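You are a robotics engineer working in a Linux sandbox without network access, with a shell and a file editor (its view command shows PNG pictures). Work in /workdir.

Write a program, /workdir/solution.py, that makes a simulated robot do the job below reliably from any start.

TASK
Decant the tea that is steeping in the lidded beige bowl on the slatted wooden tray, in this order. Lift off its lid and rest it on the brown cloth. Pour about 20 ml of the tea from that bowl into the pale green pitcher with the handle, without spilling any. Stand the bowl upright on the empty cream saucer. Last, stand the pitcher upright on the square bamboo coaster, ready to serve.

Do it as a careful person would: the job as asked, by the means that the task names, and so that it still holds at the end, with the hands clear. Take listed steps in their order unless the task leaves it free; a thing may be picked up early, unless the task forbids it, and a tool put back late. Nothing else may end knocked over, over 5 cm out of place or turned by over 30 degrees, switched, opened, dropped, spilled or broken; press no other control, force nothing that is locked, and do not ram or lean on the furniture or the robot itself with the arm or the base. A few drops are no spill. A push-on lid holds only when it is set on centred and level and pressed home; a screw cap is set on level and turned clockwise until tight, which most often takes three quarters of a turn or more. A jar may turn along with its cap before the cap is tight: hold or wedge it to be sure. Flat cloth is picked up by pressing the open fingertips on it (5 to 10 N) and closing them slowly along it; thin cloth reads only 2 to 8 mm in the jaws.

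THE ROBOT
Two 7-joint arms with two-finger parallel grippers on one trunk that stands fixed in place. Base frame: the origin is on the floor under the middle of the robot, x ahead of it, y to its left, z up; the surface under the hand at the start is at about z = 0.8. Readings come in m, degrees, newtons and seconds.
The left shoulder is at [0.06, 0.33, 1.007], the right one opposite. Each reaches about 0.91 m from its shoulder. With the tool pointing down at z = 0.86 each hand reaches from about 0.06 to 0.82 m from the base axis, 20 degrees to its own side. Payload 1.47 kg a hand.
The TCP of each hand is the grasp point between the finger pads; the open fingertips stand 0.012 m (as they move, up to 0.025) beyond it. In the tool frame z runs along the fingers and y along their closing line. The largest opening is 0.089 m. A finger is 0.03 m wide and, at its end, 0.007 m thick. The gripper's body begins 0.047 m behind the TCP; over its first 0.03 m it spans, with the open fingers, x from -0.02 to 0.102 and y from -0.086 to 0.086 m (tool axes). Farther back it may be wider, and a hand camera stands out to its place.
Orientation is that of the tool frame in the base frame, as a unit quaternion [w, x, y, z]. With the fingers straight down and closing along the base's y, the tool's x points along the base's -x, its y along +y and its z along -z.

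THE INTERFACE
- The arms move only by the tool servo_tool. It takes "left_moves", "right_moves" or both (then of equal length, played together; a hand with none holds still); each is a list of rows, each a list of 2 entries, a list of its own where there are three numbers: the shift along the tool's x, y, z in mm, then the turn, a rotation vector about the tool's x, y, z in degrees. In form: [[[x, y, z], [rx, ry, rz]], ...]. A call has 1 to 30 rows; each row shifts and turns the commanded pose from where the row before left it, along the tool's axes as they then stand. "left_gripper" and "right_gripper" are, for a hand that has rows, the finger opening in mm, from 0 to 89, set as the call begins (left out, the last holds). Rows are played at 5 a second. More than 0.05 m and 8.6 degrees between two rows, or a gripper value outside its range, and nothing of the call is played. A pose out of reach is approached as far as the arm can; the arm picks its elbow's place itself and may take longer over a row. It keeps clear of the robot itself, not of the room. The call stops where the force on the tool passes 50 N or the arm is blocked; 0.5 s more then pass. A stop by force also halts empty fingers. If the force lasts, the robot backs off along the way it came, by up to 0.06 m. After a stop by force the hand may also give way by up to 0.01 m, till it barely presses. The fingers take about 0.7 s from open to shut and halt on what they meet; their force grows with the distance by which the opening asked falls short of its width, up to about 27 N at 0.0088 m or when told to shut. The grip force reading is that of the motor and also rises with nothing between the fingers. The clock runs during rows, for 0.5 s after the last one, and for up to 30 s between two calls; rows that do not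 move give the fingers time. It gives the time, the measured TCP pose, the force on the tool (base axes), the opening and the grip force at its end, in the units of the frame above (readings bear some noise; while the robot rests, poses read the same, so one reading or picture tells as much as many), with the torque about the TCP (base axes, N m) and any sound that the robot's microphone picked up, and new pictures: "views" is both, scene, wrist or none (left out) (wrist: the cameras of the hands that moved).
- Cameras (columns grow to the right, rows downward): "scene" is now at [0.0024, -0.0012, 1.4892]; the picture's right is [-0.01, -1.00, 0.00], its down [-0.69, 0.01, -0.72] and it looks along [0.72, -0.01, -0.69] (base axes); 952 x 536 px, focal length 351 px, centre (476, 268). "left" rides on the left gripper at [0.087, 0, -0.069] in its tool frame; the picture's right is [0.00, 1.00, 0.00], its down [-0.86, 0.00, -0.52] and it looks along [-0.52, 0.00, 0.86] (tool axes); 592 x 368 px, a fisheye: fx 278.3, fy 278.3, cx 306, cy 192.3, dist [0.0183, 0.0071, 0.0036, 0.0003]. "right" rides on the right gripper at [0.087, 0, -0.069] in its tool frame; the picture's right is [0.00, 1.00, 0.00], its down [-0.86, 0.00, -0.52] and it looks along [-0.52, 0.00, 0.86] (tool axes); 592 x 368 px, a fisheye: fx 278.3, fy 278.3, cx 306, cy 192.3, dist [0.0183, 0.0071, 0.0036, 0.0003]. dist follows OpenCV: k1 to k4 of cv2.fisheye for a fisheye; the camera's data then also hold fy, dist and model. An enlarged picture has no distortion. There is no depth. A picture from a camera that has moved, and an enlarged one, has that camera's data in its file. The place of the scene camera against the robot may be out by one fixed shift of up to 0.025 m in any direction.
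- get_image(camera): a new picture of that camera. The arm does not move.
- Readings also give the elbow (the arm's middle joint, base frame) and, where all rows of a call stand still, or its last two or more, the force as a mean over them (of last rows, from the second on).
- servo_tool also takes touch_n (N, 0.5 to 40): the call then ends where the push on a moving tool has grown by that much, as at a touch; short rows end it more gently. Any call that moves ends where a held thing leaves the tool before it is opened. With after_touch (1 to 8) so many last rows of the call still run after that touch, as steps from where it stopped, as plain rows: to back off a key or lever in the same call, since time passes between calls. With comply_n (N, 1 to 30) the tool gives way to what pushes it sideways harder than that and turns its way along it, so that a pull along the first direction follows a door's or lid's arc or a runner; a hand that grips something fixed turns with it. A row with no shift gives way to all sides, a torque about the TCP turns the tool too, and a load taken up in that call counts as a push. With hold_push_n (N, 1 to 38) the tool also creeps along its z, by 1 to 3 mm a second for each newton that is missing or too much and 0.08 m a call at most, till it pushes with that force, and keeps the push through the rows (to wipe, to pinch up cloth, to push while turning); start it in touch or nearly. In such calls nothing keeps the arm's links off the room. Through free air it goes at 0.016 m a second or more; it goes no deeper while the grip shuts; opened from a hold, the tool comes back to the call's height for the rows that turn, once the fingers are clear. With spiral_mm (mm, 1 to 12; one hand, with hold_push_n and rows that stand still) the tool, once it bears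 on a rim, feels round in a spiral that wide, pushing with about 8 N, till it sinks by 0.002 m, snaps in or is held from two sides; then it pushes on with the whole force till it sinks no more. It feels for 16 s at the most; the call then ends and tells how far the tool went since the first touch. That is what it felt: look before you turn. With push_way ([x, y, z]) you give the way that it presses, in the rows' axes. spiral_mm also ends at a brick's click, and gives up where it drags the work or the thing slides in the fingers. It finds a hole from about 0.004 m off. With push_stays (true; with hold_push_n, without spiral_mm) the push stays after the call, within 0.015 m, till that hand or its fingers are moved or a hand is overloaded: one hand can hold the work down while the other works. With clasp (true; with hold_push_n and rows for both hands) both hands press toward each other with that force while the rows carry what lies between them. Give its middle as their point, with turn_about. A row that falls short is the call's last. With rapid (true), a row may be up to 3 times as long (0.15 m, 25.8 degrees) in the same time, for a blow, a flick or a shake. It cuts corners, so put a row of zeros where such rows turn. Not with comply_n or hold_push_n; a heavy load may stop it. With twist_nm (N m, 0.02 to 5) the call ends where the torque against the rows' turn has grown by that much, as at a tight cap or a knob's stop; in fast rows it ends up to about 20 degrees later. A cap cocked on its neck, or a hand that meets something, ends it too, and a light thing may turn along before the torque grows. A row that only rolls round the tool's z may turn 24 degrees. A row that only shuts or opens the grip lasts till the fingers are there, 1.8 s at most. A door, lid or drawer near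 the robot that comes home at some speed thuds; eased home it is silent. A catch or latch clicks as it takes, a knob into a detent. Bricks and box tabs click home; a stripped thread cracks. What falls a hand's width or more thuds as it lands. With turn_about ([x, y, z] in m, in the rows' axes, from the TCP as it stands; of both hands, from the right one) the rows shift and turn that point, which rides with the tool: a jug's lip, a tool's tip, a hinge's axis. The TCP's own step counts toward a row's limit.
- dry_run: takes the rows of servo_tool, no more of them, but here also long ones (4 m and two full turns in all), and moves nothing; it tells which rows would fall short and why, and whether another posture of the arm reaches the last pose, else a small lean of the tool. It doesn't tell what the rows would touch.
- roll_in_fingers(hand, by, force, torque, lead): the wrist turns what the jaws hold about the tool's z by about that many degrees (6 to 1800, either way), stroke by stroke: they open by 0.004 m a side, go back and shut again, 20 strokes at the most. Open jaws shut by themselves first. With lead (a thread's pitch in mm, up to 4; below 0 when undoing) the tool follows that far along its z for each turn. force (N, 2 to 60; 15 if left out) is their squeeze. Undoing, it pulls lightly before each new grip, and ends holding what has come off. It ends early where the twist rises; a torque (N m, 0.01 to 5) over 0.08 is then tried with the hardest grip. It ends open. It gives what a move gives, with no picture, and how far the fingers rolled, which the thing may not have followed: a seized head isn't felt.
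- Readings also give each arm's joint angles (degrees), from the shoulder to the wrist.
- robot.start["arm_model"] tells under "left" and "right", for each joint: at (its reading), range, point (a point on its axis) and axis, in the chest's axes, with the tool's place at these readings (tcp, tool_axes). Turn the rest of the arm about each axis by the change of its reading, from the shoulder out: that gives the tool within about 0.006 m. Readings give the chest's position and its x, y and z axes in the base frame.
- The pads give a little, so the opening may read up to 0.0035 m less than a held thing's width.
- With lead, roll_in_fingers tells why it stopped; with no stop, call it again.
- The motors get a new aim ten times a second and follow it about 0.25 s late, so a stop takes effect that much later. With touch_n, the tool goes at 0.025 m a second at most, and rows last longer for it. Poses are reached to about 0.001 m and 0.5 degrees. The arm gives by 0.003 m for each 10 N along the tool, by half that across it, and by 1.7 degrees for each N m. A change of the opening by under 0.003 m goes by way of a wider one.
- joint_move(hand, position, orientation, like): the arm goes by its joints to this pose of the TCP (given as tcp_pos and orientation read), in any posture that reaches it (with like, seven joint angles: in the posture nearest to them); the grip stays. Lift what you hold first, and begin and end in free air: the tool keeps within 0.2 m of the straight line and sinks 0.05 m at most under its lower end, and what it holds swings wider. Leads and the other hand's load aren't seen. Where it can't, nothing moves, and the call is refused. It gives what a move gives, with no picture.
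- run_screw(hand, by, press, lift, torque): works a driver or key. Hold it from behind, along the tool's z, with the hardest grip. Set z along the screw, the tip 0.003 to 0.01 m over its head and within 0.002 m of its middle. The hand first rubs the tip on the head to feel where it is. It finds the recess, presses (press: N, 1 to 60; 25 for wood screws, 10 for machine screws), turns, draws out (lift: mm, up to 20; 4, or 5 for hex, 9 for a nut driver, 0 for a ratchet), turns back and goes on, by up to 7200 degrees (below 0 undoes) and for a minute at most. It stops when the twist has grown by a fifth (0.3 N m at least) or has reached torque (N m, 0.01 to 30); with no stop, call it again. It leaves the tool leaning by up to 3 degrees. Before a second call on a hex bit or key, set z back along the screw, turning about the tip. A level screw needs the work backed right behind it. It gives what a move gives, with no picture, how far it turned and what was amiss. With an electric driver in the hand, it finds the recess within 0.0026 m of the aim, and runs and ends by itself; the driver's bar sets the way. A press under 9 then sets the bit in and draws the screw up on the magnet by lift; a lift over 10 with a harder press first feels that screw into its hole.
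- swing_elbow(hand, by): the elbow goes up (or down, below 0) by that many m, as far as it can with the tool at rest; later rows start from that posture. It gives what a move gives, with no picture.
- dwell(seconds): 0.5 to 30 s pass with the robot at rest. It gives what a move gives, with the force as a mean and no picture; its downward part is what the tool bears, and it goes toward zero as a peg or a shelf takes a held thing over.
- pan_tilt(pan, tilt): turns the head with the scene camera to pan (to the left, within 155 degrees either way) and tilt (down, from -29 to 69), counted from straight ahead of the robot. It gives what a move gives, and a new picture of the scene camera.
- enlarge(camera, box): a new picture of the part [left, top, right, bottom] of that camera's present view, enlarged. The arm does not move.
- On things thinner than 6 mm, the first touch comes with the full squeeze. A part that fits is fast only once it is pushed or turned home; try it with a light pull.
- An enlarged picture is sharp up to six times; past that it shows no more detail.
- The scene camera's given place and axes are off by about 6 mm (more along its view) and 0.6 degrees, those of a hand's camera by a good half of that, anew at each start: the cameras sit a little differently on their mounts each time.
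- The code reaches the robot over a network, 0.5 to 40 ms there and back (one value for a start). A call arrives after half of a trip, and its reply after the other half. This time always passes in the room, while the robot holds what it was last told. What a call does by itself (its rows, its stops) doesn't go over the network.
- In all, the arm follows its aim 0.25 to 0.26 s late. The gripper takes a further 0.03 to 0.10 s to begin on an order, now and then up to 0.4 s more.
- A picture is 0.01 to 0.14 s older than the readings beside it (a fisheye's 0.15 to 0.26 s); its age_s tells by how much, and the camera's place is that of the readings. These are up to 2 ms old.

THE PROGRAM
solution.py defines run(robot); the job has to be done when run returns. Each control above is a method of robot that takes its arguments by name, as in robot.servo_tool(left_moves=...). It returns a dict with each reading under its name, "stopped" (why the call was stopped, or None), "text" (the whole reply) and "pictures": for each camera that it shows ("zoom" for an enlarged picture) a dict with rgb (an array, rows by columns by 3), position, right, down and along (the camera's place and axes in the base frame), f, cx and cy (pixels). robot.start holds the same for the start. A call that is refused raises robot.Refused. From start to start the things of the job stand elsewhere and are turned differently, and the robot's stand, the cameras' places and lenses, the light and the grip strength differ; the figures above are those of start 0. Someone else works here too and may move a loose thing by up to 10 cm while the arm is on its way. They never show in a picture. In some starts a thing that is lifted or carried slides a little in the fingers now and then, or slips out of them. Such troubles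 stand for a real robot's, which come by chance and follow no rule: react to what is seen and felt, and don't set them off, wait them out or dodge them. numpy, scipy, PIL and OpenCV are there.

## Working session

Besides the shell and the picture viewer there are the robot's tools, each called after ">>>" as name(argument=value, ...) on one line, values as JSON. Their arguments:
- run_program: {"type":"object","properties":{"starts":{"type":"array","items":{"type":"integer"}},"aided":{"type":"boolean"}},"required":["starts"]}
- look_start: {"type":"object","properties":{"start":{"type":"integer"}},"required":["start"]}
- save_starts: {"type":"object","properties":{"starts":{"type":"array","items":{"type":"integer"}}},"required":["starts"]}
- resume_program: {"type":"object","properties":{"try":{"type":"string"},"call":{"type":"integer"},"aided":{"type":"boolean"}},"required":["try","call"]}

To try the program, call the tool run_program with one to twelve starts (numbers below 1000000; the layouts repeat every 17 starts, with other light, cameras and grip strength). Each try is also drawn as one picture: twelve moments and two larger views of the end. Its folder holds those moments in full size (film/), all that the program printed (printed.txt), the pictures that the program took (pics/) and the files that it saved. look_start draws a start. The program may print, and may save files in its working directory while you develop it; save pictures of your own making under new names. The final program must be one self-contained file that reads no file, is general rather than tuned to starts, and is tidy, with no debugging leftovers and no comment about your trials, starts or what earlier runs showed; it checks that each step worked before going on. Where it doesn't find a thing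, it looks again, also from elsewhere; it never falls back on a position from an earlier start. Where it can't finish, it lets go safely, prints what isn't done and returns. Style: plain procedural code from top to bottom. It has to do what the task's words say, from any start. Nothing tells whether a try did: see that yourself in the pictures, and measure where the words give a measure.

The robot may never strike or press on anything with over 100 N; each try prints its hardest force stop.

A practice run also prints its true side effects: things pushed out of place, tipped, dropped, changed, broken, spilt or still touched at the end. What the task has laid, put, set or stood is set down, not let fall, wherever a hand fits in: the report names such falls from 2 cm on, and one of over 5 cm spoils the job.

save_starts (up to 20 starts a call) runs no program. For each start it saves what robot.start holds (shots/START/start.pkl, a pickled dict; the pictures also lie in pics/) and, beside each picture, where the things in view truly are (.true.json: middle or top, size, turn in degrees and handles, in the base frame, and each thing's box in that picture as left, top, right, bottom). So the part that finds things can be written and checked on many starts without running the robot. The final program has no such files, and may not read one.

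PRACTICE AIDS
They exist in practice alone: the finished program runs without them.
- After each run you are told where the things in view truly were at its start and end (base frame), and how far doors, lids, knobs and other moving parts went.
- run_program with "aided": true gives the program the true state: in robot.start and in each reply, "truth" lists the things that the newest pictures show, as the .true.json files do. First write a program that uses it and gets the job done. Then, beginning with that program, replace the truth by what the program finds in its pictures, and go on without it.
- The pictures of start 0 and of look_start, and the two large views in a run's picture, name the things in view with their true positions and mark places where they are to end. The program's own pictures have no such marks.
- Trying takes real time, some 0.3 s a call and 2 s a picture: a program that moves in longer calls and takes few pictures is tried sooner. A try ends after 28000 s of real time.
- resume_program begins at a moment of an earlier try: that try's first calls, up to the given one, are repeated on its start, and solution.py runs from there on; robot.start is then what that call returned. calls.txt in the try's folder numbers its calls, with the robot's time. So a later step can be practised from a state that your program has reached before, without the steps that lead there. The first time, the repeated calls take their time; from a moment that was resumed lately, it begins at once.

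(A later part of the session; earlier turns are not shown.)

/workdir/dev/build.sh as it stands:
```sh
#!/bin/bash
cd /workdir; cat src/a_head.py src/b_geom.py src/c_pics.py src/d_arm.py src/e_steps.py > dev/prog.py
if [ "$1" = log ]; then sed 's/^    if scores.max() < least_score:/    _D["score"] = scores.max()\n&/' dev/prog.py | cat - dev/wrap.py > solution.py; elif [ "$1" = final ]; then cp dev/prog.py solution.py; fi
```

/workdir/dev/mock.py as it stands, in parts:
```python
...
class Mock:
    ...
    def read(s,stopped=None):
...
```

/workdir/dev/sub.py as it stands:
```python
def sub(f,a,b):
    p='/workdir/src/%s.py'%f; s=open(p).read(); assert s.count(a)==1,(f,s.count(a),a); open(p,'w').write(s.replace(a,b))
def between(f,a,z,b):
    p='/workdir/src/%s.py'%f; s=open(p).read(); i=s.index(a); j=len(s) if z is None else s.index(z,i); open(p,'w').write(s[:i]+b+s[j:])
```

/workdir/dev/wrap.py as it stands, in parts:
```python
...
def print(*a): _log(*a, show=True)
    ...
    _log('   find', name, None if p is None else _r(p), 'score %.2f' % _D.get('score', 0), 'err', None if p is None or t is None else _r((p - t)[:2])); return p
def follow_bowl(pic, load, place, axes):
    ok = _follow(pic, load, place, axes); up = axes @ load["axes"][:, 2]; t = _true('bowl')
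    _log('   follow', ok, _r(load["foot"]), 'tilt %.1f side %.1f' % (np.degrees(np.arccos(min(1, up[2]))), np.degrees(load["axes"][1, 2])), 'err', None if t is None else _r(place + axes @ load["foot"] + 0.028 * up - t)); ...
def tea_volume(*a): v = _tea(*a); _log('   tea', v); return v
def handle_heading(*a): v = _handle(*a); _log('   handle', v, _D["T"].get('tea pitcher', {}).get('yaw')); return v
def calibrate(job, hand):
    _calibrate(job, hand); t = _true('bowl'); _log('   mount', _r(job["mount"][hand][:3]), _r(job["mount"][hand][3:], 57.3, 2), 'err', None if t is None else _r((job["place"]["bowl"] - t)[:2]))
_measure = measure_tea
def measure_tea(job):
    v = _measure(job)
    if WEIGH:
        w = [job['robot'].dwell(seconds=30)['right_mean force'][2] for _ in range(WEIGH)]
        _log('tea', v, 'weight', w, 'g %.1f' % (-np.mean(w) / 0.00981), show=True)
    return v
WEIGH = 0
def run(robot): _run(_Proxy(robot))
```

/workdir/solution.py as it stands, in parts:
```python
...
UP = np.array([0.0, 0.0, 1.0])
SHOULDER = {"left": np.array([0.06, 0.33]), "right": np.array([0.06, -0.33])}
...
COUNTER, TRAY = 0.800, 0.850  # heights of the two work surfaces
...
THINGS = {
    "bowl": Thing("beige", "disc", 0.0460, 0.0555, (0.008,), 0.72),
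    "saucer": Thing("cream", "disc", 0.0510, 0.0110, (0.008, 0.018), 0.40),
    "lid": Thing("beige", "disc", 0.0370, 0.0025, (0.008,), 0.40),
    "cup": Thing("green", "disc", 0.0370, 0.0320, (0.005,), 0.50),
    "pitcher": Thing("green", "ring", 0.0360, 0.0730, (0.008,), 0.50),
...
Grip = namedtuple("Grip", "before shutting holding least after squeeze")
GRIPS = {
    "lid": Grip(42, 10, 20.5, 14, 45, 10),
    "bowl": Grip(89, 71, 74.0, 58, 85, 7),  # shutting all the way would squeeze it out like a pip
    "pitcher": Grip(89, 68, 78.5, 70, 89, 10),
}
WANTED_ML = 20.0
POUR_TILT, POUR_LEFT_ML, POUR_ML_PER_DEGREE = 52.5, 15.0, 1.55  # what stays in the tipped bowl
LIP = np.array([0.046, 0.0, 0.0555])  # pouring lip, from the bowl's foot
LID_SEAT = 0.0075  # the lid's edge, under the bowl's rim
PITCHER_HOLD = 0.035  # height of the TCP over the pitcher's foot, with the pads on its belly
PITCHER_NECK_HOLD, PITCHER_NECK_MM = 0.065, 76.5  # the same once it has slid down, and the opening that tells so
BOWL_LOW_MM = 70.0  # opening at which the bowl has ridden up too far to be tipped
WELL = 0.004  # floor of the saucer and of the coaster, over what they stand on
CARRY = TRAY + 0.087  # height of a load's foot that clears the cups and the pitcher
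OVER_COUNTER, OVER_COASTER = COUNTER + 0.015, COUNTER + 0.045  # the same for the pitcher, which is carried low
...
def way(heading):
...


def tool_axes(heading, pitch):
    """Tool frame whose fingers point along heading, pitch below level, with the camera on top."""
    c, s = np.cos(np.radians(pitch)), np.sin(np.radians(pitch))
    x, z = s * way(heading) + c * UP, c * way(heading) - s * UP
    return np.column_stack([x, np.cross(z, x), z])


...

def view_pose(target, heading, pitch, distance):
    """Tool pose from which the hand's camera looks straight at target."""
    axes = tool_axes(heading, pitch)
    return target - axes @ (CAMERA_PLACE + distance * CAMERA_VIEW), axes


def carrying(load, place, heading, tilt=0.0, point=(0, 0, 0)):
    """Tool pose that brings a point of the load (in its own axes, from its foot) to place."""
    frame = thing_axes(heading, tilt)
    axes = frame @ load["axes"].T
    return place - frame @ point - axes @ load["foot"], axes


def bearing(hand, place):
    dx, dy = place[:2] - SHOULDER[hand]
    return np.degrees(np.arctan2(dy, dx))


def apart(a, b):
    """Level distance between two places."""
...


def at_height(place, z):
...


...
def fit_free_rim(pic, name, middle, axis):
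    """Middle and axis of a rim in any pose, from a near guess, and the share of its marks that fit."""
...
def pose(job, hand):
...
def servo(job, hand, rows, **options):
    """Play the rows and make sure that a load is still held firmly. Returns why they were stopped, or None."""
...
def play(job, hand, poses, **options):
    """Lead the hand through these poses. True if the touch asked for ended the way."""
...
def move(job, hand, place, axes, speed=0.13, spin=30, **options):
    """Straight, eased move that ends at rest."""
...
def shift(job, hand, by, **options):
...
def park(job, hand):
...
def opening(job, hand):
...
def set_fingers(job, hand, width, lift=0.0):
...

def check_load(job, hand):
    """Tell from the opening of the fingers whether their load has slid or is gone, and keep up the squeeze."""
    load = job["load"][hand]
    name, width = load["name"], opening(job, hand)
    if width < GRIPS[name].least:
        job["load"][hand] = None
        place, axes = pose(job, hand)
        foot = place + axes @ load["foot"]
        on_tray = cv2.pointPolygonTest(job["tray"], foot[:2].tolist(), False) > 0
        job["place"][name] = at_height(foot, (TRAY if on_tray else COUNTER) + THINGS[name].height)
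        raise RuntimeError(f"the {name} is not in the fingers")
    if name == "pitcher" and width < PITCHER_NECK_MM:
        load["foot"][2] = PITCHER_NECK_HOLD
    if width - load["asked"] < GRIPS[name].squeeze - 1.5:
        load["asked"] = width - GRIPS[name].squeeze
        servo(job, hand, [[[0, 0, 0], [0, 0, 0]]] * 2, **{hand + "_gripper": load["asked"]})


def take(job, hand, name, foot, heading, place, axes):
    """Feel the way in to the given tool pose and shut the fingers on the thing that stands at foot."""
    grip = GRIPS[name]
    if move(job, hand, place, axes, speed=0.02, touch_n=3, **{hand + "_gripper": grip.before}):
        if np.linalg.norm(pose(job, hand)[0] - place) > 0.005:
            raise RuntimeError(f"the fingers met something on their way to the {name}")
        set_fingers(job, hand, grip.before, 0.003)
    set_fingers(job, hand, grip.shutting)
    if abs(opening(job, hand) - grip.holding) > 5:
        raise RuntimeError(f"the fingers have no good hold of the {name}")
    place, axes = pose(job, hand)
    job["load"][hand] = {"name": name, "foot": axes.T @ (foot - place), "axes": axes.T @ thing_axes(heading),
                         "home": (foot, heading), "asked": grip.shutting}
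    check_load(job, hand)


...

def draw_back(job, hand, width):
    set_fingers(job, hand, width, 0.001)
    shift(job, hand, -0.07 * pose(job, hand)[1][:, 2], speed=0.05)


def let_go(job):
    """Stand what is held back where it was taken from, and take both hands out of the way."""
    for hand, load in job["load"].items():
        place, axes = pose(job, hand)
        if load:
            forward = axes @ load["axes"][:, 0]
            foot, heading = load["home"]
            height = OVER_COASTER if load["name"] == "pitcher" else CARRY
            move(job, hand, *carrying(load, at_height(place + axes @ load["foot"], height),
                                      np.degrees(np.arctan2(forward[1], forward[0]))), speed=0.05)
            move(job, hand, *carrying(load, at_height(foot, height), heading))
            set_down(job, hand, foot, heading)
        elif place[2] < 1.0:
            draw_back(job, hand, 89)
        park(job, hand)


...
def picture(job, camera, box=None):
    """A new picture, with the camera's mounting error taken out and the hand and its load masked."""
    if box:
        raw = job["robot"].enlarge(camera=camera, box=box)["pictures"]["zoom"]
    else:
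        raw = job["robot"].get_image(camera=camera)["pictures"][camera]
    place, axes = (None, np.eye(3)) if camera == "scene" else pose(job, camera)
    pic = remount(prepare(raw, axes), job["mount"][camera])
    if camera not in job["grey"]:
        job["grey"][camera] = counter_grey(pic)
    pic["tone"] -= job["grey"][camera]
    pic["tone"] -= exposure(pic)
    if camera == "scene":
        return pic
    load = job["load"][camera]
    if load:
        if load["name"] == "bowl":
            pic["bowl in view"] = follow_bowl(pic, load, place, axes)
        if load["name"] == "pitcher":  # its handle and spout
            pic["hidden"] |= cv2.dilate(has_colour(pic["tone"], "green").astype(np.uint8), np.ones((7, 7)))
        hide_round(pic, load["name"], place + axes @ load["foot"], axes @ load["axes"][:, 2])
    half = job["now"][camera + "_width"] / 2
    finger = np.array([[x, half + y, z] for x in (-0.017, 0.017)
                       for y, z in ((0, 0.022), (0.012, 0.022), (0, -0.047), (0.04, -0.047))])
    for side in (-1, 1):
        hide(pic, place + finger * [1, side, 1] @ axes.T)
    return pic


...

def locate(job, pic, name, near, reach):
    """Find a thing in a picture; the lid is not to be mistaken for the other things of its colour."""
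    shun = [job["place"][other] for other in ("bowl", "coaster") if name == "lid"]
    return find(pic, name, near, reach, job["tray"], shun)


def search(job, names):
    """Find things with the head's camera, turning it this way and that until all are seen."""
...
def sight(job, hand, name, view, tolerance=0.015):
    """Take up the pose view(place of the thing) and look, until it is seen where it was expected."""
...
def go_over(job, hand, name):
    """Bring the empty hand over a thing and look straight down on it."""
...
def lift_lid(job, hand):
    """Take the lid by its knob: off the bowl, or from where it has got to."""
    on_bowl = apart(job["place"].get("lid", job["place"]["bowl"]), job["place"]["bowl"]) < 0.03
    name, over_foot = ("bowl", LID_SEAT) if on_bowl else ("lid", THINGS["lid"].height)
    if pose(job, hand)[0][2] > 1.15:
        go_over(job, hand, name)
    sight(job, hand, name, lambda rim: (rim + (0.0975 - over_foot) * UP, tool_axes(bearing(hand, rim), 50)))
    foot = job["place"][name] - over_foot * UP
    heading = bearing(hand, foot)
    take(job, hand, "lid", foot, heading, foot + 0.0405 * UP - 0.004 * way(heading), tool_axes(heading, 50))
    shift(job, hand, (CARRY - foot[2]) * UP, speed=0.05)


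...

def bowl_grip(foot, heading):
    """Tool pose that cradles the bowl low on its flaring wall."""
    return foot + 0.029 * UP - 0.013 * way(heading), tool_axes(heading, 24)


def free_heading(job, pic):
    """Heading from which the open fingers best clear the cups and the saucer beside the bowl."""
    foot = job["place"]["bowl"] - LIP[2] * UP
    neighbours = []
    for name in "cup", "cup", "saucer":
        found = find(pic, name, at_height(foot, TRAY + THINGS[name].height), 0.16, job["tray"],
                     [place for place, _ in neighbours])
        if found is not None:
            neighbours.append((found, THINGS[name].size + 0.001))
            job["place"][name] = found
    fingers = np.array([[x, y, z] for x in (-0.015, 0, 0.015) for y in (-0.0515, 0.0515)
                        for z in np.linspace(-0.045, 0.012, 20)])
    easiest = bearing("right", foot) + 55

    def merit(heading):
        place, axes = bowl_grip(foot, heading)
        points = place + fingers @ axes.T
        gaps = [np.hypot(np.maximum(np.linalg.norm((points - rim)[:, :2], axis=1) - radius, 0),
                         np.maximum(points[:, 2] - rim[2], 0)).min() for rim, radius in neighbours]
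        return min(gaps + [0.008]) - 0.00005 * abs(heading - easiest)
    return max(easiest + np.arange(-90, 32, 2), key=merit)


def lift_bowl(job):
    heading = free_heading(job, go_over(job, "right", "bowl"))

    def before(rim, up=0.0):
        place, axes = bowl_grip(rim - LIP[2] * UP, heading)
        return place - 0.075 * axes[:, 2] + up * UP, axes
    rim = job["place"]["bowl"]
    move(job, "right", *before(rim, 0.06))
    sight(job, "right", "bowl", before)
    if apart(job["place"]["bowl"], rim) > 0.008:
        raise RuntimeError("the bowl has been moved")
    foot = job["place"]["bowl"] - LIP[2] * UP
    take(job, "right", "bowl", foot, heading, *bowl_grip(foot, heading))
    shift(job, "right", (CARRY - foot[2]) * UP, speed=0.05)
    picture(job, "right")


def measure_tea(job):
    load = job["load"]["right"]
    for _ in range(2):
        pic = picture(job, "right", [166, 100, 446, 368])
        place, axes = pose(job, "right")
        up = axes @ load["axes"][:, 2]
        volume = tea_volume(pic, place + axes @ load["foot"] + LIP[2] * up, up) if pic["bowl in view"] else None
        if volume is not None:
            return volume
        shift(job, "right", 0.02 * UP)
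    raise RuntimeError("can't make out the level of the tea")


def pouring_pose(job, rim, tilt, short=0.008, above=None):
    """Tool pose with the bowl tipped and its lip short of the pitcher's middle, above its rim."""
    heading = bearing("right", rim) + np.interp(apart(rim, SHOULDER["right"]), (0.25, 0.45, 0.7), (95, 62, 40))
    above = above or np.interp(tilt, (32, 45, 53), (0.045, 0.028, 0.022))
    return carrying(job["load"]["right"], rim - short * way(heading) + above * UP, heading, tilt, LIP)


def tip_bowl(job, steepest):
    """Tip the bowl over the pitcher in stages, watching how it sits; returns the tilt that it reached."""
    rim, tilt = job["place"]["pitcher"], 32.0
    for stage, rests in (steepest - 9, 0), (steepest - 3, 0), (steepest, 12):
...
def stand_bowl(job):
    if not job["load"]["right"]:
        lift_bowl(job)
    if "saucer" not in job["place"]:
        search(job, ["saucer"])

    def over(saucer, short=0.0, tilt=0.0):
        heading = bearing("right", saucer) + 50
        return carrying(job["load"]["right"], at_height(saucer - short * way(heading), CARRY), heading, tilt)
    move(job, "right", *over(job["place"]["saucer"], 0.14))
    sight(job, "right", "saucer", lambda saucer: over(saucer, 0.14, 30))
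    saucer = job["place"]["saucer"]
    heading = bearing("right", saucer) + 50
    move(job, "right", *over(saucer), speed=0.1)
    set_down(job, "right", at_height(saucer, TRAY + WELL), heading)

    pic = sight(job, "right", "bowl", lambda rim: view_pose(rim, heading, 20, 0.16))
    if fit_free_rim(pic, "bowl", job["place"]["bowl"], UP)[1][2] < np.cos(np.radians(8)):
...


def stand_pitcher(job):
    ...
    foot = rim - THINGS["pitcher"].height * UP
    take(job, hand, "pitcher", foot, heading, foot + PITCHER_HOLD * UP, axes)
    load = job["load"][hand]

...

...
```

```bash
cd /workdir; cat > /tmp/ed.py <<'E'
exec(open('/workdir/dev/sub.py').read())
sub('a_head','''    "bowl": Grip(89, 71, 74.0, 58, 85, 7),  # shutting all the way would squeeze it out like a pip
''','''    "bowl": Grip(89, 74.4, 75.0, 0, 85, 0),  # it hangs by its flaring wall; a squeeze would shoot it out like a pip
''')
sub('a_head','''LIP = np.array([0.046, 0.0, 0.0555])  # pouring lip, from the bowl's foot
''','''BOWL_HEIGHT, BOWL_RADIUS = THINGS["bowl"].height, THINGS["bowl"].size
''')
sub('a_head','''BOWL_LOW_MM = 70.0  # opening at which the bowl has ridden up too far to be tipped
''','')
between('b_geom','def tool_axes','def view_pose','''def tool_axes(heading, pitch, roll=0.0):
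    """Tool frame whose fingers point along heading, pitch below level, with the camera on top or rolled right."""
    c, s = np.cos(np.radians(pitch)), np.sin(np.radians(pitch))
    x, z = s * way(heading) + c * UP, c * way(heading) - s * UP
    return np.column_stack([x, np.cross(z, x), z]) @ Rotation.from_euler("z", roll, degrees=True).as_matrix()


''')
between('b_geom','def carrying','def bearing','''def carrying(load, foot, heading, roll=0.0):
    """Tool pose that brings the load's foot to the given place."""
    axes = tool_axes(heading, load["pitch"], roll)
    return foot - axes @ load["foot"], axes


''')
between('d_arm','def take','def draw_back','''def take(job, hand, name, foot, place, heading, pitch):
    """Feel the way in to the given tool pose and shut the fingers on the thing that stands at foot."""
    grip = GRIPS[name]
    if move(job, hand, place, tool_axes(heading, pitch), speed=0.02, touch_n=3, **{hand + "_gripper": grip.before}):
        if np.linalg.norm(pose(job, hand)[0] - place) > 0.005:
            raise RuntimeError(f"the fingers met something on their way to the {name}")
        set_fingers(job, hand, grip.before, 0.003)
    set_fingers(job, hand, grip.shutting)
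    if abs(opening(job, hand) - grip.holding) > 5:
        raise RuntimeError(f"the fingers have no good hold of the {name}")
    place, axes = pose(job, hand)
    job["load"][hand] = {"name": name, "foot": axes.T @ (foot - place), "up": axes.T @ UP, "pitch": pitch,
                         "home": (foot, heading), "asked": grip.shutting}
    check_load(job, hand)


def cradle(foot, heading, lift=0.0):
    """Place of the TCP under the bowl's flaring wall, and the pitch that keeps the wrist off the tray."""
    return foot + (0.029 + lift) * UP - 0.013 * way(heading), np.interp(lift, (0, 0.055), (24, 0))


def lower_bowl(job, foot, heading):
    """Bring the hanging bowl down till it stands at foot. It leans a little and rights itself as it lands."""
    load = job["load"]["right"]
    move(job, "right", *carrying(load, at_height(foot, CARRY), heading))
    place, pitch = cradle(foot, heading)
    axes = tool_axes(heading, pitch)
    move(job, "right", place + 0.022 * UP, axes, speed=0.05, spin=20)
    watch_bowl(job)
    place = at_height(foot - axes @ load["foot"], place[2])
    move(job, "right", place + 0.015 * UP, axes, speed=0.02)
    move(job, "right", place, axes, speed=0.007, touch_n=3)


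def set_down(job, hand, foot, heading):
    """Lower the load till it stands at foot, let go and draw the fingers back."""
    load = job["load"][hand]
    if load["name"] == "bowl":
        lower_bowl(job, foot, heading)
    else:
        move(job, hand, *carrying(load, foot + 0.025 * UP, heading), speed=0.06)
        if not move(job, hand, *carrying(load, foot - 0.012 * UP, heading), speed=0.007, touch_n=1.5):
            raise RuntimeError(f"the {load['name']} found nothing to stand on")
    job["load"][hand] = None
    job["place"][load["name"]] = foot + THINGS[load["name"]].height * UP
    grip = GRIPS[load["name"]]
    set_fingers(job, hand, opening(job, hand) + 3.5, 0.001)
    draw_back(job, hand, grip.after)


''')
between('d_arm','def check_load','def take','''def lose_load(job, hand):
    """Note that the load is gone, and expect it under the hand."""
    load, job["load"][hand] = job["load"][hand], None
    place, axes = pose(job, hand)
    foot = place + axes @ load["foot"]
    on_tray = cv2.pointPolygonTest(job["tray"], foot[:2].tolist(), False) > 0
    job["place"][load["name"]] = at_height(foot, (TRAY if on_tray else COUNTER) + THINGS[load["name"]].height)
    raise RuntimeError(f"the {load['name']} is not in the fingers")


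def check_load(job, hand):
    """Tell from the opening of the fingers whether their load has slid or is gone, and keep up the squeeze."""
    load = job["load"][hand]
    name, width = load["name"], opening(job, hand)
    if width < GRIPS[name].least:
        lose_load(job, hand)
    if name == "pitcher" and width < PITCHER_NECK_MM:
        load["foot"][2] = PITCHER_NECK_HOLD
    if width - load["asked"] < GRIPS[name].squeeze - 1.5:
        load["asked"] = width - GRIPS[name].squeeze
        servo(job, hand, [[[0, 0, 0], [0, 0, 0]]] * 2, **{hand + "_gripper": load["asked"]})


''')
between('d_arm','def let_go','\n\n# ----','''def let_go(job):
    """Stand what is held back where it was taken from, and take both hands out of the way."""
    for hand, load in job["load"].items():
        place, axes = pose(job, hand)
        if load:
            forward = axes[:, 0] + axes[:, 2] if load["pitch"] else axes[:, 2]
            foot, heading = load["home"]
            height = OVER_COASTER if load["name"] == "pitcher" else CARRY
            move(job, hand, *carrying(load, at_height(place + axes @ load["foot"], height),
                                      np.degrees(np.arctan2(forward[1], forward[0]))), speed=0.05)
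            move(job, hand, *carrying(load, at_height(foot, height), heading))
            set_down(job, hand, foot, heading)
        elif place[2] < 1.0:
            draw_back(job, hand, 89)
        park(job, hand)
''')
sub('d_arm','''axes @ load["axes"][:, 2])
    half''','''axes @ load["up"])
    half''')
between('d_arm','def follow_bowl','def locate','''def follow_bowl(pic, load, place, axes):
    """Update how the bowl hangs in the fingers from its rim; False if the rim can't be made out."""
    rim = place + axes @ (load["foot"] + BOWL_HEIGHT * load["up"])
    for guess in (0, 0, 0), (0.008, 0, 0), (0, 0, 0.008), (-0.008, 0, 0), (0, 0, -0.008):
        middle, axis, share = fit_free_rim(pic, "bowl", rim + axes @ guess, axes @ load["up"])
        if share > 0.6:
            load["up"], load["foot"] = axes.T @ axis, axes.T @ (middle - BOWL_HEIGHT * axis - place)
            return True
    return False


def watch_bowl(job, box=None):
    """A picture that shows the bowl in the fingers."""
    for _ in range(3):
        pic = picture(job, "right", box)
        if pic["bowl in view"]:
            return pic
        play(job, "right", [pose(job, "right")] * 3)
    lose_load(job, "right")


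''')
sub('e_steps','''    take(job, hand, "lid", foot, heading, foot + 0.0405 * UP - 0.004 * way(heading), tool_axes(heading, 50))''',
'''    take(job, hand, "lid", foot, foot + 0.0405 * UP - 0.004 * way(heading), heading, 50)''')
between('e_steps','def bowl_grip','def free_heading','')
sub('e_steps','''    foot = job["place"]["bowl"] - LIP[2] * UP
    neighbours''','''    foot = job["place"]["bowl"] - BOWL_HEIGHT * UP
    neighbours''')
sub('e_steps','''        place, axes = bowl_grip(foot, heading)
        points = place + fingers @ axes.T''','''        place, pitch = cradle(foot, heading)
        points = place + fingers @ tool_axes(heading, pitch).T''')
between('e_steps','def lift_bowl','    pic = sight(job, "right", "bowl", lambda rim: view_pose(rim, heading, 20','''def lift_bowl(job):
    """Shut the fingers loosely round the bowl, and lift it till it hangs between them with the hand level."""
    heading = free_heading(job, go_over(job, "right", "bowl"))

    def before(rim, up=0.0):
        place, pitch = cradle(rim - BOWL_HEIGHT * UP, heading)
        axes = tool_axes(heading, pitch)
        return place - 0.075 * axes[:, 2] + up * UP, axes
    rim = job["place"]["bowl"]
    move(job, "right", *before(rim, 0.06))
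    sight(job, "right", "bowl", before)
    if apart(job["place"]["bowl"], rim) > 0.008:
        raise RuntimeError("the bowl has been moved")
    foot = job["place"]["bowl"] - BOWL_HEIGHT * UP
    place, pitch = cradle(foot, heading)
    take(job, "right", "bowl", foot, place, heading, pitch)
    move(job, "right", place + 0.055 * UP, tool_axes(heading, 0), speed=0.03)
    load = job["load"]["right"]
    load.update(pitch=0, up=np.array([1.0, 0.0, 0.0]), foot=np.array([-0.029, 0.0, 0.008]))
    watch_bowl(job)
    move(job, "right", *carrying(load, at_height(foot, CARRY), heading), speed=0.05)


def measure_tea(job):
    load = job["load"]["right"]
    for _ in range(2):
        pic = watch_bowl(job, [146, 130, 466, 368])
        place, axes = pose(job, "right")
        volume = tea_volume(pic, place + axes @ (load["foot"] + BOWL_HEIGHT * load["up"]), axes @ load["up"])
        if volume is not None:
            return volume
        shift(job, "right", 0.02 * UP)
    raise RuntimeError("can't make out the level of the tea")


def pouring_pose(job, rim, roll, back=0.0, aside=0.006):
    """Tool pose with the bowl rolled to the right, and its lip over the pitcher's rim, back from and aside it."""
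    load = job["load"]["right"]
    heading = bearing("right", rim) + np.interp(apart(rim, SHOULDER["right"]), (0.25, 0.45, 0.7), (85, 68, 55))
    downhill = tool_axes(heading, 0, 50).T @ -UP
    outward = downhill - (downhill @ load["up"]) * load["up"]
    lip = load["foot"] + BOWL_HEIGHT * load["up"] + BOWL_RADIUS * outward / np.linalg.norm(outward)
    place = rim - back * way(heading) + aside * way(heading + 90) + np.interp(roll, (0, 38), (0.12, 0.045)) * UP
    axes = tool_axes(heading, 0, roll)
    return place - axes @ lip, axes


def tip_bowl(job, steepest):
    """Tip the bowl over the pitcher in stages, watching how it hangs; returns the tilt that it reached."""
    rim, load, roll = job["place"]["pitcher"], job["load"]["right"], 32.0
    for tilt, rests in (steepest - 9, 0), (steepest - 3, 0), (steepest, 12):
        x, y, _ = load["up"]
        aim = np.degrees(np.arccos(np.cos(np.radians(tilt)) / np.hypot(x, y)) - np.arctan2(y, x))
        rolls = [*np.linspace(roll, aim, int(abs(aim - roll)) + 2)[1:]] + [aim] * (rests + 1)
        play(job, "right", [pouring_pose(job, rim, r) for r in rolls])
        watch_bowl(job)
        roll = aim
    reached = np.degrees(np.arccos(pose(job, "right")[1][2] @ load["up"]))
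    play(job, "right", [pouring_pose(job, rim, r) for r in [*np.linspace(roll, 32, 9)[1:], 32, 32, 32]])
    return reached


def pour_tea(job):
    def level_beside():
        move(job, "right", *pouring_pose(job, job["place"]["pitcher"], 0, 0.04, 0.04), spin=20)
        play(job, "right", [pose(job, "right")] * 4)
        return measure_tea(job)

    lift_bowl(job)
    left = level_beside()
    keep = job.setdefault("tea at first", left) - WANTED_ML
    job.setdefault("tilt", POUR_TILT - (keep - POUR_LEFT_ML) / POUR_ML_PER_DEGREE)
    for _ in range(4):
        if left < keep + 2.2:
            break
        sight(job, "right", "pitcher", lambda rim: pouring_pose(job, rim, 26, 0.04, 0.04))
        sight(job, "right", "pitcher", lambda rim: pouring_pose(job, rim, 32), 0.005)
        reached = tip_bowl(job, job["tilt"])
        left = level_beside()
        job["tilt"] = reached + min((left - keep) / POUR_ML_PER_DEGREE, 8)
    print(f"Poured {job['tea at first'] - left:.0f} ml.")
    if abs(left - keep) > 5:
        raise RuntimeError(f"that is not about {WANTED_ML:.0f} ml")


def stand_bowl(job):
    if not job["load"]["right"]:
        lift_bowl(job)
    if "saucer" not in job["place"]:
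        search(job, ["saucer"])

    def beside(saucer, roll=30):
        """The rolled hand's camera sees past the bowl."""
        heading = bearing("right", saucer) + 50
        foot = at_height(saucer - 0.07 * way(heading) + 0.12 * way(heading + 90), CARRY + 0.015)
        return carrying(job["load"]["right"], foot, heading, roll)
    move(job, "right", *beside(job["place"]["saucer"], 0))
    sight(job, "right", "saucer", beside)
    saucer = job["place"]["saucer"]
    heading = bearing("right", saucer) + 50
    set_down(job, "right", at_height(saucer, TRAY + WELL), heading)

''')
sub('e_steps','take(job, hand, "pitcher", foot, heading, foot + PITCHER_HOLD * UP, axes)','take(job, hand, "pitcher", foot, foot + PITCHER_HOLD * UP, heading, 90)')
sub('d_arm','''def cradle(foot, heading, lift=0.0):
    """Place of the TCP under the bowl's flaring wall, and the pitch that keeps the wrist off the tray."""
    return foot + (0.029 + lift) * UP - 0.013 * way(heading), np.interp(lift, (0, 0.055), (24, 0))
''','''def cradle(foot, heading):
    """Place of the TCP under the standing bowl's flaring wall, and the pitch that keeps the wrist off the tray."""
    return foot + 0.029 * UP - 0.013 * way(heading), 24
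''')
E
python /tmp/ed.py; sed -i 's/up = axes @ load\["axes"\]\[:, 2\]; t = _true/up = axes @ load["up"]; t = _true/; s/tilt %.1f side %.1f'"'"' % (np.degrees(np.arccos(min(1, up\[2\]))), np.degrees(load\["axes"\]\[1, 2\]))/tilt %.1f side %.1f fwd %.1f'"'"' % (np.degrees(np.arccos(min(1, up[2]))), np.degrees(load["up"][1]), np.degrees(load["up"][2]))/' dev/wrap.py; grep -n "follow'" dev/wrap.py; grep -n 'LIP\|"axes"\]\[\|thing_axes\|bowl_grip' src/*; dev/build.sh log; python -m pyflakes solution.py 2>/dev/null | head
```

```text
60:    _log('   follow', ok, _r(load["foot"]), 'tilt %.1f side %.1f fwd %.1f' % (np.degrees(np.arccos(min(1, up[2]))), np.degrees(load["up"][1]), np.degrees(load["up"][2])), 'err', None if t is None else _r(place + axes @ load["foot"] + 0.028 * up - t)); return ok
```

>>> run_program(starts=[67,68], aided=true)

```text
start 67: the program ran to its end; ended at 232 s after 126 calls; force stops 0; side effects: none; picture: runs/038_start67/film.png
truly, at the start (base frame, m): gaiwan lid middle [0.674, -0.177, 0.909], turned -90.0 degrees; tea cloth middle [0.563, 0.282, 0.803]; gaiwan bowl middle [0.674, -0.177, 0.878], turned -90.0 degrees; tea pitcher middle [0.356, 0.202, 0.837], turned -109.0 degrees; gaiwan saucer middle [0.756, -0.153, 0.857], turned -90.0 degrees; bamboo coaster middle [0.298, -0.08, 0.804], turned 23.0 degrees; filigree pendant middle [0.542, -0.526, 0.801], turned -52.0 degrees; yellow paper sheet middle [0.585, -0.52, 0.8]; burgundy satin cord middle [0.592, -0.528, 0.802]; tea cup middle [0.61, -0.005, 0.866], turned -90.0 degrees; tea drawer middle [0.418, 0.3, 0.694], slid to 0.0 (shut 0.0, open 0.32); knotting board middle [0.6, -0.795, 0.811], turned -90.0 degrees
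truly, at the end (base frame, m): gaiwan lid middle [0.563, 0.286, 0.816], turned -53.0 degrees; tea cloth middle [0.563, 0.282, 0.803]; gaiwan bowl middle [0.761, -0.115, 0.882], turned -92.0 degrees; tea pitcher middle [0.304, -0.081, 0.841], turned -38.0 degrees; gaiwan saucer middle [0.759, -0.123, 0.857], turned -90.0 degrees; bamboo coaster middle [0.298, -0.08, 0.804], turned 23.0 degrees; fifth tassel lock middle [0.568, -0.191, 0.857], turned to -0.3 degrees (shut -80.0, open 80.0); fourth tassel lock middle [0.568, -0.187, 0.858], turned to -0.3 degrees (shut -80.0, open 80.0); third tassel lock middle [0.568, -0.182, 0.858], turned to -0.3 degrees (shut -80.0, open 80.0); tea scale tare button middle [0.502, 0.515, 0.819], slid to -0.0 (shut 0.0, open 0.002); second tassel lock middle [0.569, -0.178, 0.858], turned to -0.3 degrees (shut -80.0, open 80.0); tassel middle [0.595, -0.189, 0.858], turned to 0.1 degrees (shut -70.0, open 70.0); first tassel lock middle [0.569, -0.173, 0.857], turned to -0.2 degrees (shut -80.0, open 80.0); fifth tassel lock tip middle [0.538, -0.191, 0.841], turned to -0.0 degrees (shut -80.0, open 80.0); fourth tassel lock tip middle [0.538, -0.184, 0.842], turned to -0.0 degrees (shut -80.0, open 80.0); tea spoon middle [0.56, 0.43, 0.807], turned -4.0 degrees
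truly, parts that move: tea drawer slides from 0 (shut) to 320 (open) mm: 0 at the start, 0 to 0 on the way, 0 at the end; tea scale tare button slides from 0 (shut) to 2 (open) mm: -0 at the start, -0 to -0 on the way, -0 at the end; fifth tassel lock turns from -80 (shut) to 80 (open) degrees: -0.1 at the start, -0.3 to -0.1 on the way, -0.3 at the end; fourth tassel lock turns from -80 (shut) to 80 (open) degrees: -0.1 at the start, -0.3 to -0.1 on the way, -0.3 at the end; third tassel lock turns from -80 (shut) to 80 (open) degrees: -0.1 at the start, -0.3 to -0.1 on the way, -0.3 at the end; second tassel lock turns from -80 (shut) to 80 (open) degrees: -0.1 at the start, -0.3 to -0.1 on the way, -0.3 at the end; tassel turns from -70 (shut) to 70 (open) degrees: 0 at the start, 0 to 0.1 on the way, 0.1 at the end; first tassel lock turns from -80 (shut) to 80 (open) degrees: -0.1 at the start, -0.2 to -0.1 on the way, -0.2 at the end
74 MOVED saucer [0.756, -0.153, 0.857] [0.759, -0.123, 0.857] 0
111 Poured 22 ml.
162 SLID pitcher [-14.0, 0.0, -2.0] [9.0, -1.0, 14.0] 1
165 SLID pitcher [9.0, -1.0, 14.0] [11.0, 0.0, 15.0] 5
186 stand_pitcher: the pitcher is not in the middle of the coaster
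232 The tea is decanted and ready to serve.

start 68: the program ran to its end; ended at 441 s after 226 calls; force stops 0; side effects: none; picture: runs/038_start68/film.png
truly, at the start (base frame, m): gaiwan lid middle [0.674, -0.177, 0.909], turned -90.0 degrees; tea cloth middle [0.563, 0.282, 0.803]; gaiwan bowl middle [0.674, -0.177, 0.878], turned -90.0 degrees; tea pitcher middle [0.37, -0.004, 0.837], turned 112.0 degrees; gaiwan saucer middle [0.756, -0.153, 0.857], turned -90.0 degrees; bamboo coaster middle [0.407, -0.232, 0.804], turned 33.0 degrees; tea cup middle [0.61, -0.005, 0.866], turned -90.0 degrees; third tassel lock tip middle [0.536, -0.176, 0.842], turned to 0.1 degrees (shut -80.0, open 80.0); second tassel lock tip middle [0.537, -0.169, 0.843], turned to 0.1 degrees (shut -80.0, open 80.0); first tassel lock tip middle [0.535, -0.161, 0.841], turned to 1.1 degrees (shut -80.0, open 80.0); fourth tassel lock tip middle [0.538, -0.184, 0.842], turned to 0.0 degrees (shut -80.0, open 80.0); fifth tassel lock tip middle [0.538, -0.191, 0.84], turned to 0.0 degrees (shut -80.0, open 80.0); third tassel lock middle [0.568, -0.182, 0.858], turned to -0.1 degrees (shut -80.0, open 80.0); second tassel lock middle [0.569, -0.178, 0.858], turned to -0.1 degrees (shut -80.0, open 80.0); fifth tassel lock middle [0.568, -0.191, 0.857], turned to -0.1 degrees (shut -80.0, open 80.0); first tassel lock middle [0.569, -0.173, 0.857], turned to -0.1 degrees (shut -80.0, open 80.0)
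truly, at the end (base frame, m): gaiwan lid middle [0.564, 0.286, 0.816], turned -53.0 degrees; tea cloth middle [0.563, 0.282, 0.803]; gaiwan bowl middle [0.678, -0.174, 0.878], turned -89.0 degrees; tea pitcher middle [0.37, -0.004, 0.837], turned 112.0 degrees; gaiwan saucer middle [0.758, -0.151, 0.857], turned -89.0 degrees; bamboo coaster middle [0.407, -0.232, 0.804], turned 33.0 degrees; fifth tassel lock middle [0.568, -0.191, 0.857], turned to -1.3 degrees (shut -80.0, open 80.0); fourth tassel lock middle [0.568, -0.187, 0.858], turned to -1.4 degrees (shut -80.0, open 80.0); third tassel lock middle [0.568, -0.182, 0.858], turned to -1.4 degrees (shut -80.0, open 80.0); tea scale tare button middle [0.502, 0.515, 0.819], slid to -0.0 (shut 0.0, open 0.002); second tassel lock middle [0.569, -0.178, 0.858], turned to -1.3 degrees (shut -80.0, open 80.0); tassel middle [0.595, -0.189, 0.858], turned to 0.9 degrees (shut -70.0, open 70.0); fifth tassel lock tip middle [0.537, -0.191, 0.841], turned to -0.1 degrees (shut -80.0, open 80.0); first tassel lock middle [0.569, -0.173, 0.857], turned to -1.3 degrees (shut -80.0, open 80.0); fourth tassel lock tip middle [0.538, -0.184, 0.842], turned to -0.2 degrees (shut -80.0, open 80.0); tea spoon middle [0.56, 0.43, 0.807], turned -4.0 degrees
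truly, parts that move: third tassel lock tip turns from -80 (shut) to 80 (open) degrees: 0.1 at the start, 0.1 to 0.6 on the way, 0.6 at the end; second tassel lock tip turns from -80 (shut) to 80 (open) degrees: 0.1 at the start, 0.1 to 0.5 on the way, 0.5 at the end; first tassel lock tip turns from -80 (shut) to 80 (open) degrees: 1.1 at the start, 1.1 to 2 on the way, 2 at the end; fourth tassel lock tip turns from -80 (shut) to 80 (open) degrees: 0 at the start, -0.2 to 0 on the way, -0.2 at the end; fifth tassel lock tip turns from -80 (shut) to 80 (open) degrees: 0 at the start, -0.1 to 0 on the way, -0.1 at the end; third tassel lock turns from -80 (shut) to 80 (open) degrees: -0.1 at the start, -1.4 to -0.1 on the way, -1.4 at the end; second tassel lock turns from -80 (shut) to 80 (open) degrees: -0.1 at the start, -1.3 to -0.1 on the way, -1.3 at the end; fifth tassel lock turns from -80 (shut) to 80 (open) degrees: -0.1 at the start, -1.3 to -0.1 on the way, -1.3 at the end
113 pour_tea: can't make out the level of the tea
129 SLID bowl [4.0, 0.0, 12.0] [4.0, 0.0, 9.0] 4
174 pour_tea: can't make out the level of the tea
235 pour_tea: can't make out the level of the tea
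294 pour_tea: can't make out the level of the tea
314 MOVED bowl [0.679, -0.17, 0.878] [0.677, -0.173, 0.878] 0
354 pour_tea: can't make out the level of the tea
371 SLID bowl [4.0, 0.0, 12.0] [4.0, 0.0, 9.0] 6
413 pour_tea: can't make out the level of the tea
441 Not done: tea in the pitcher, bowl on the saucer, pitcher on the coaster.
```

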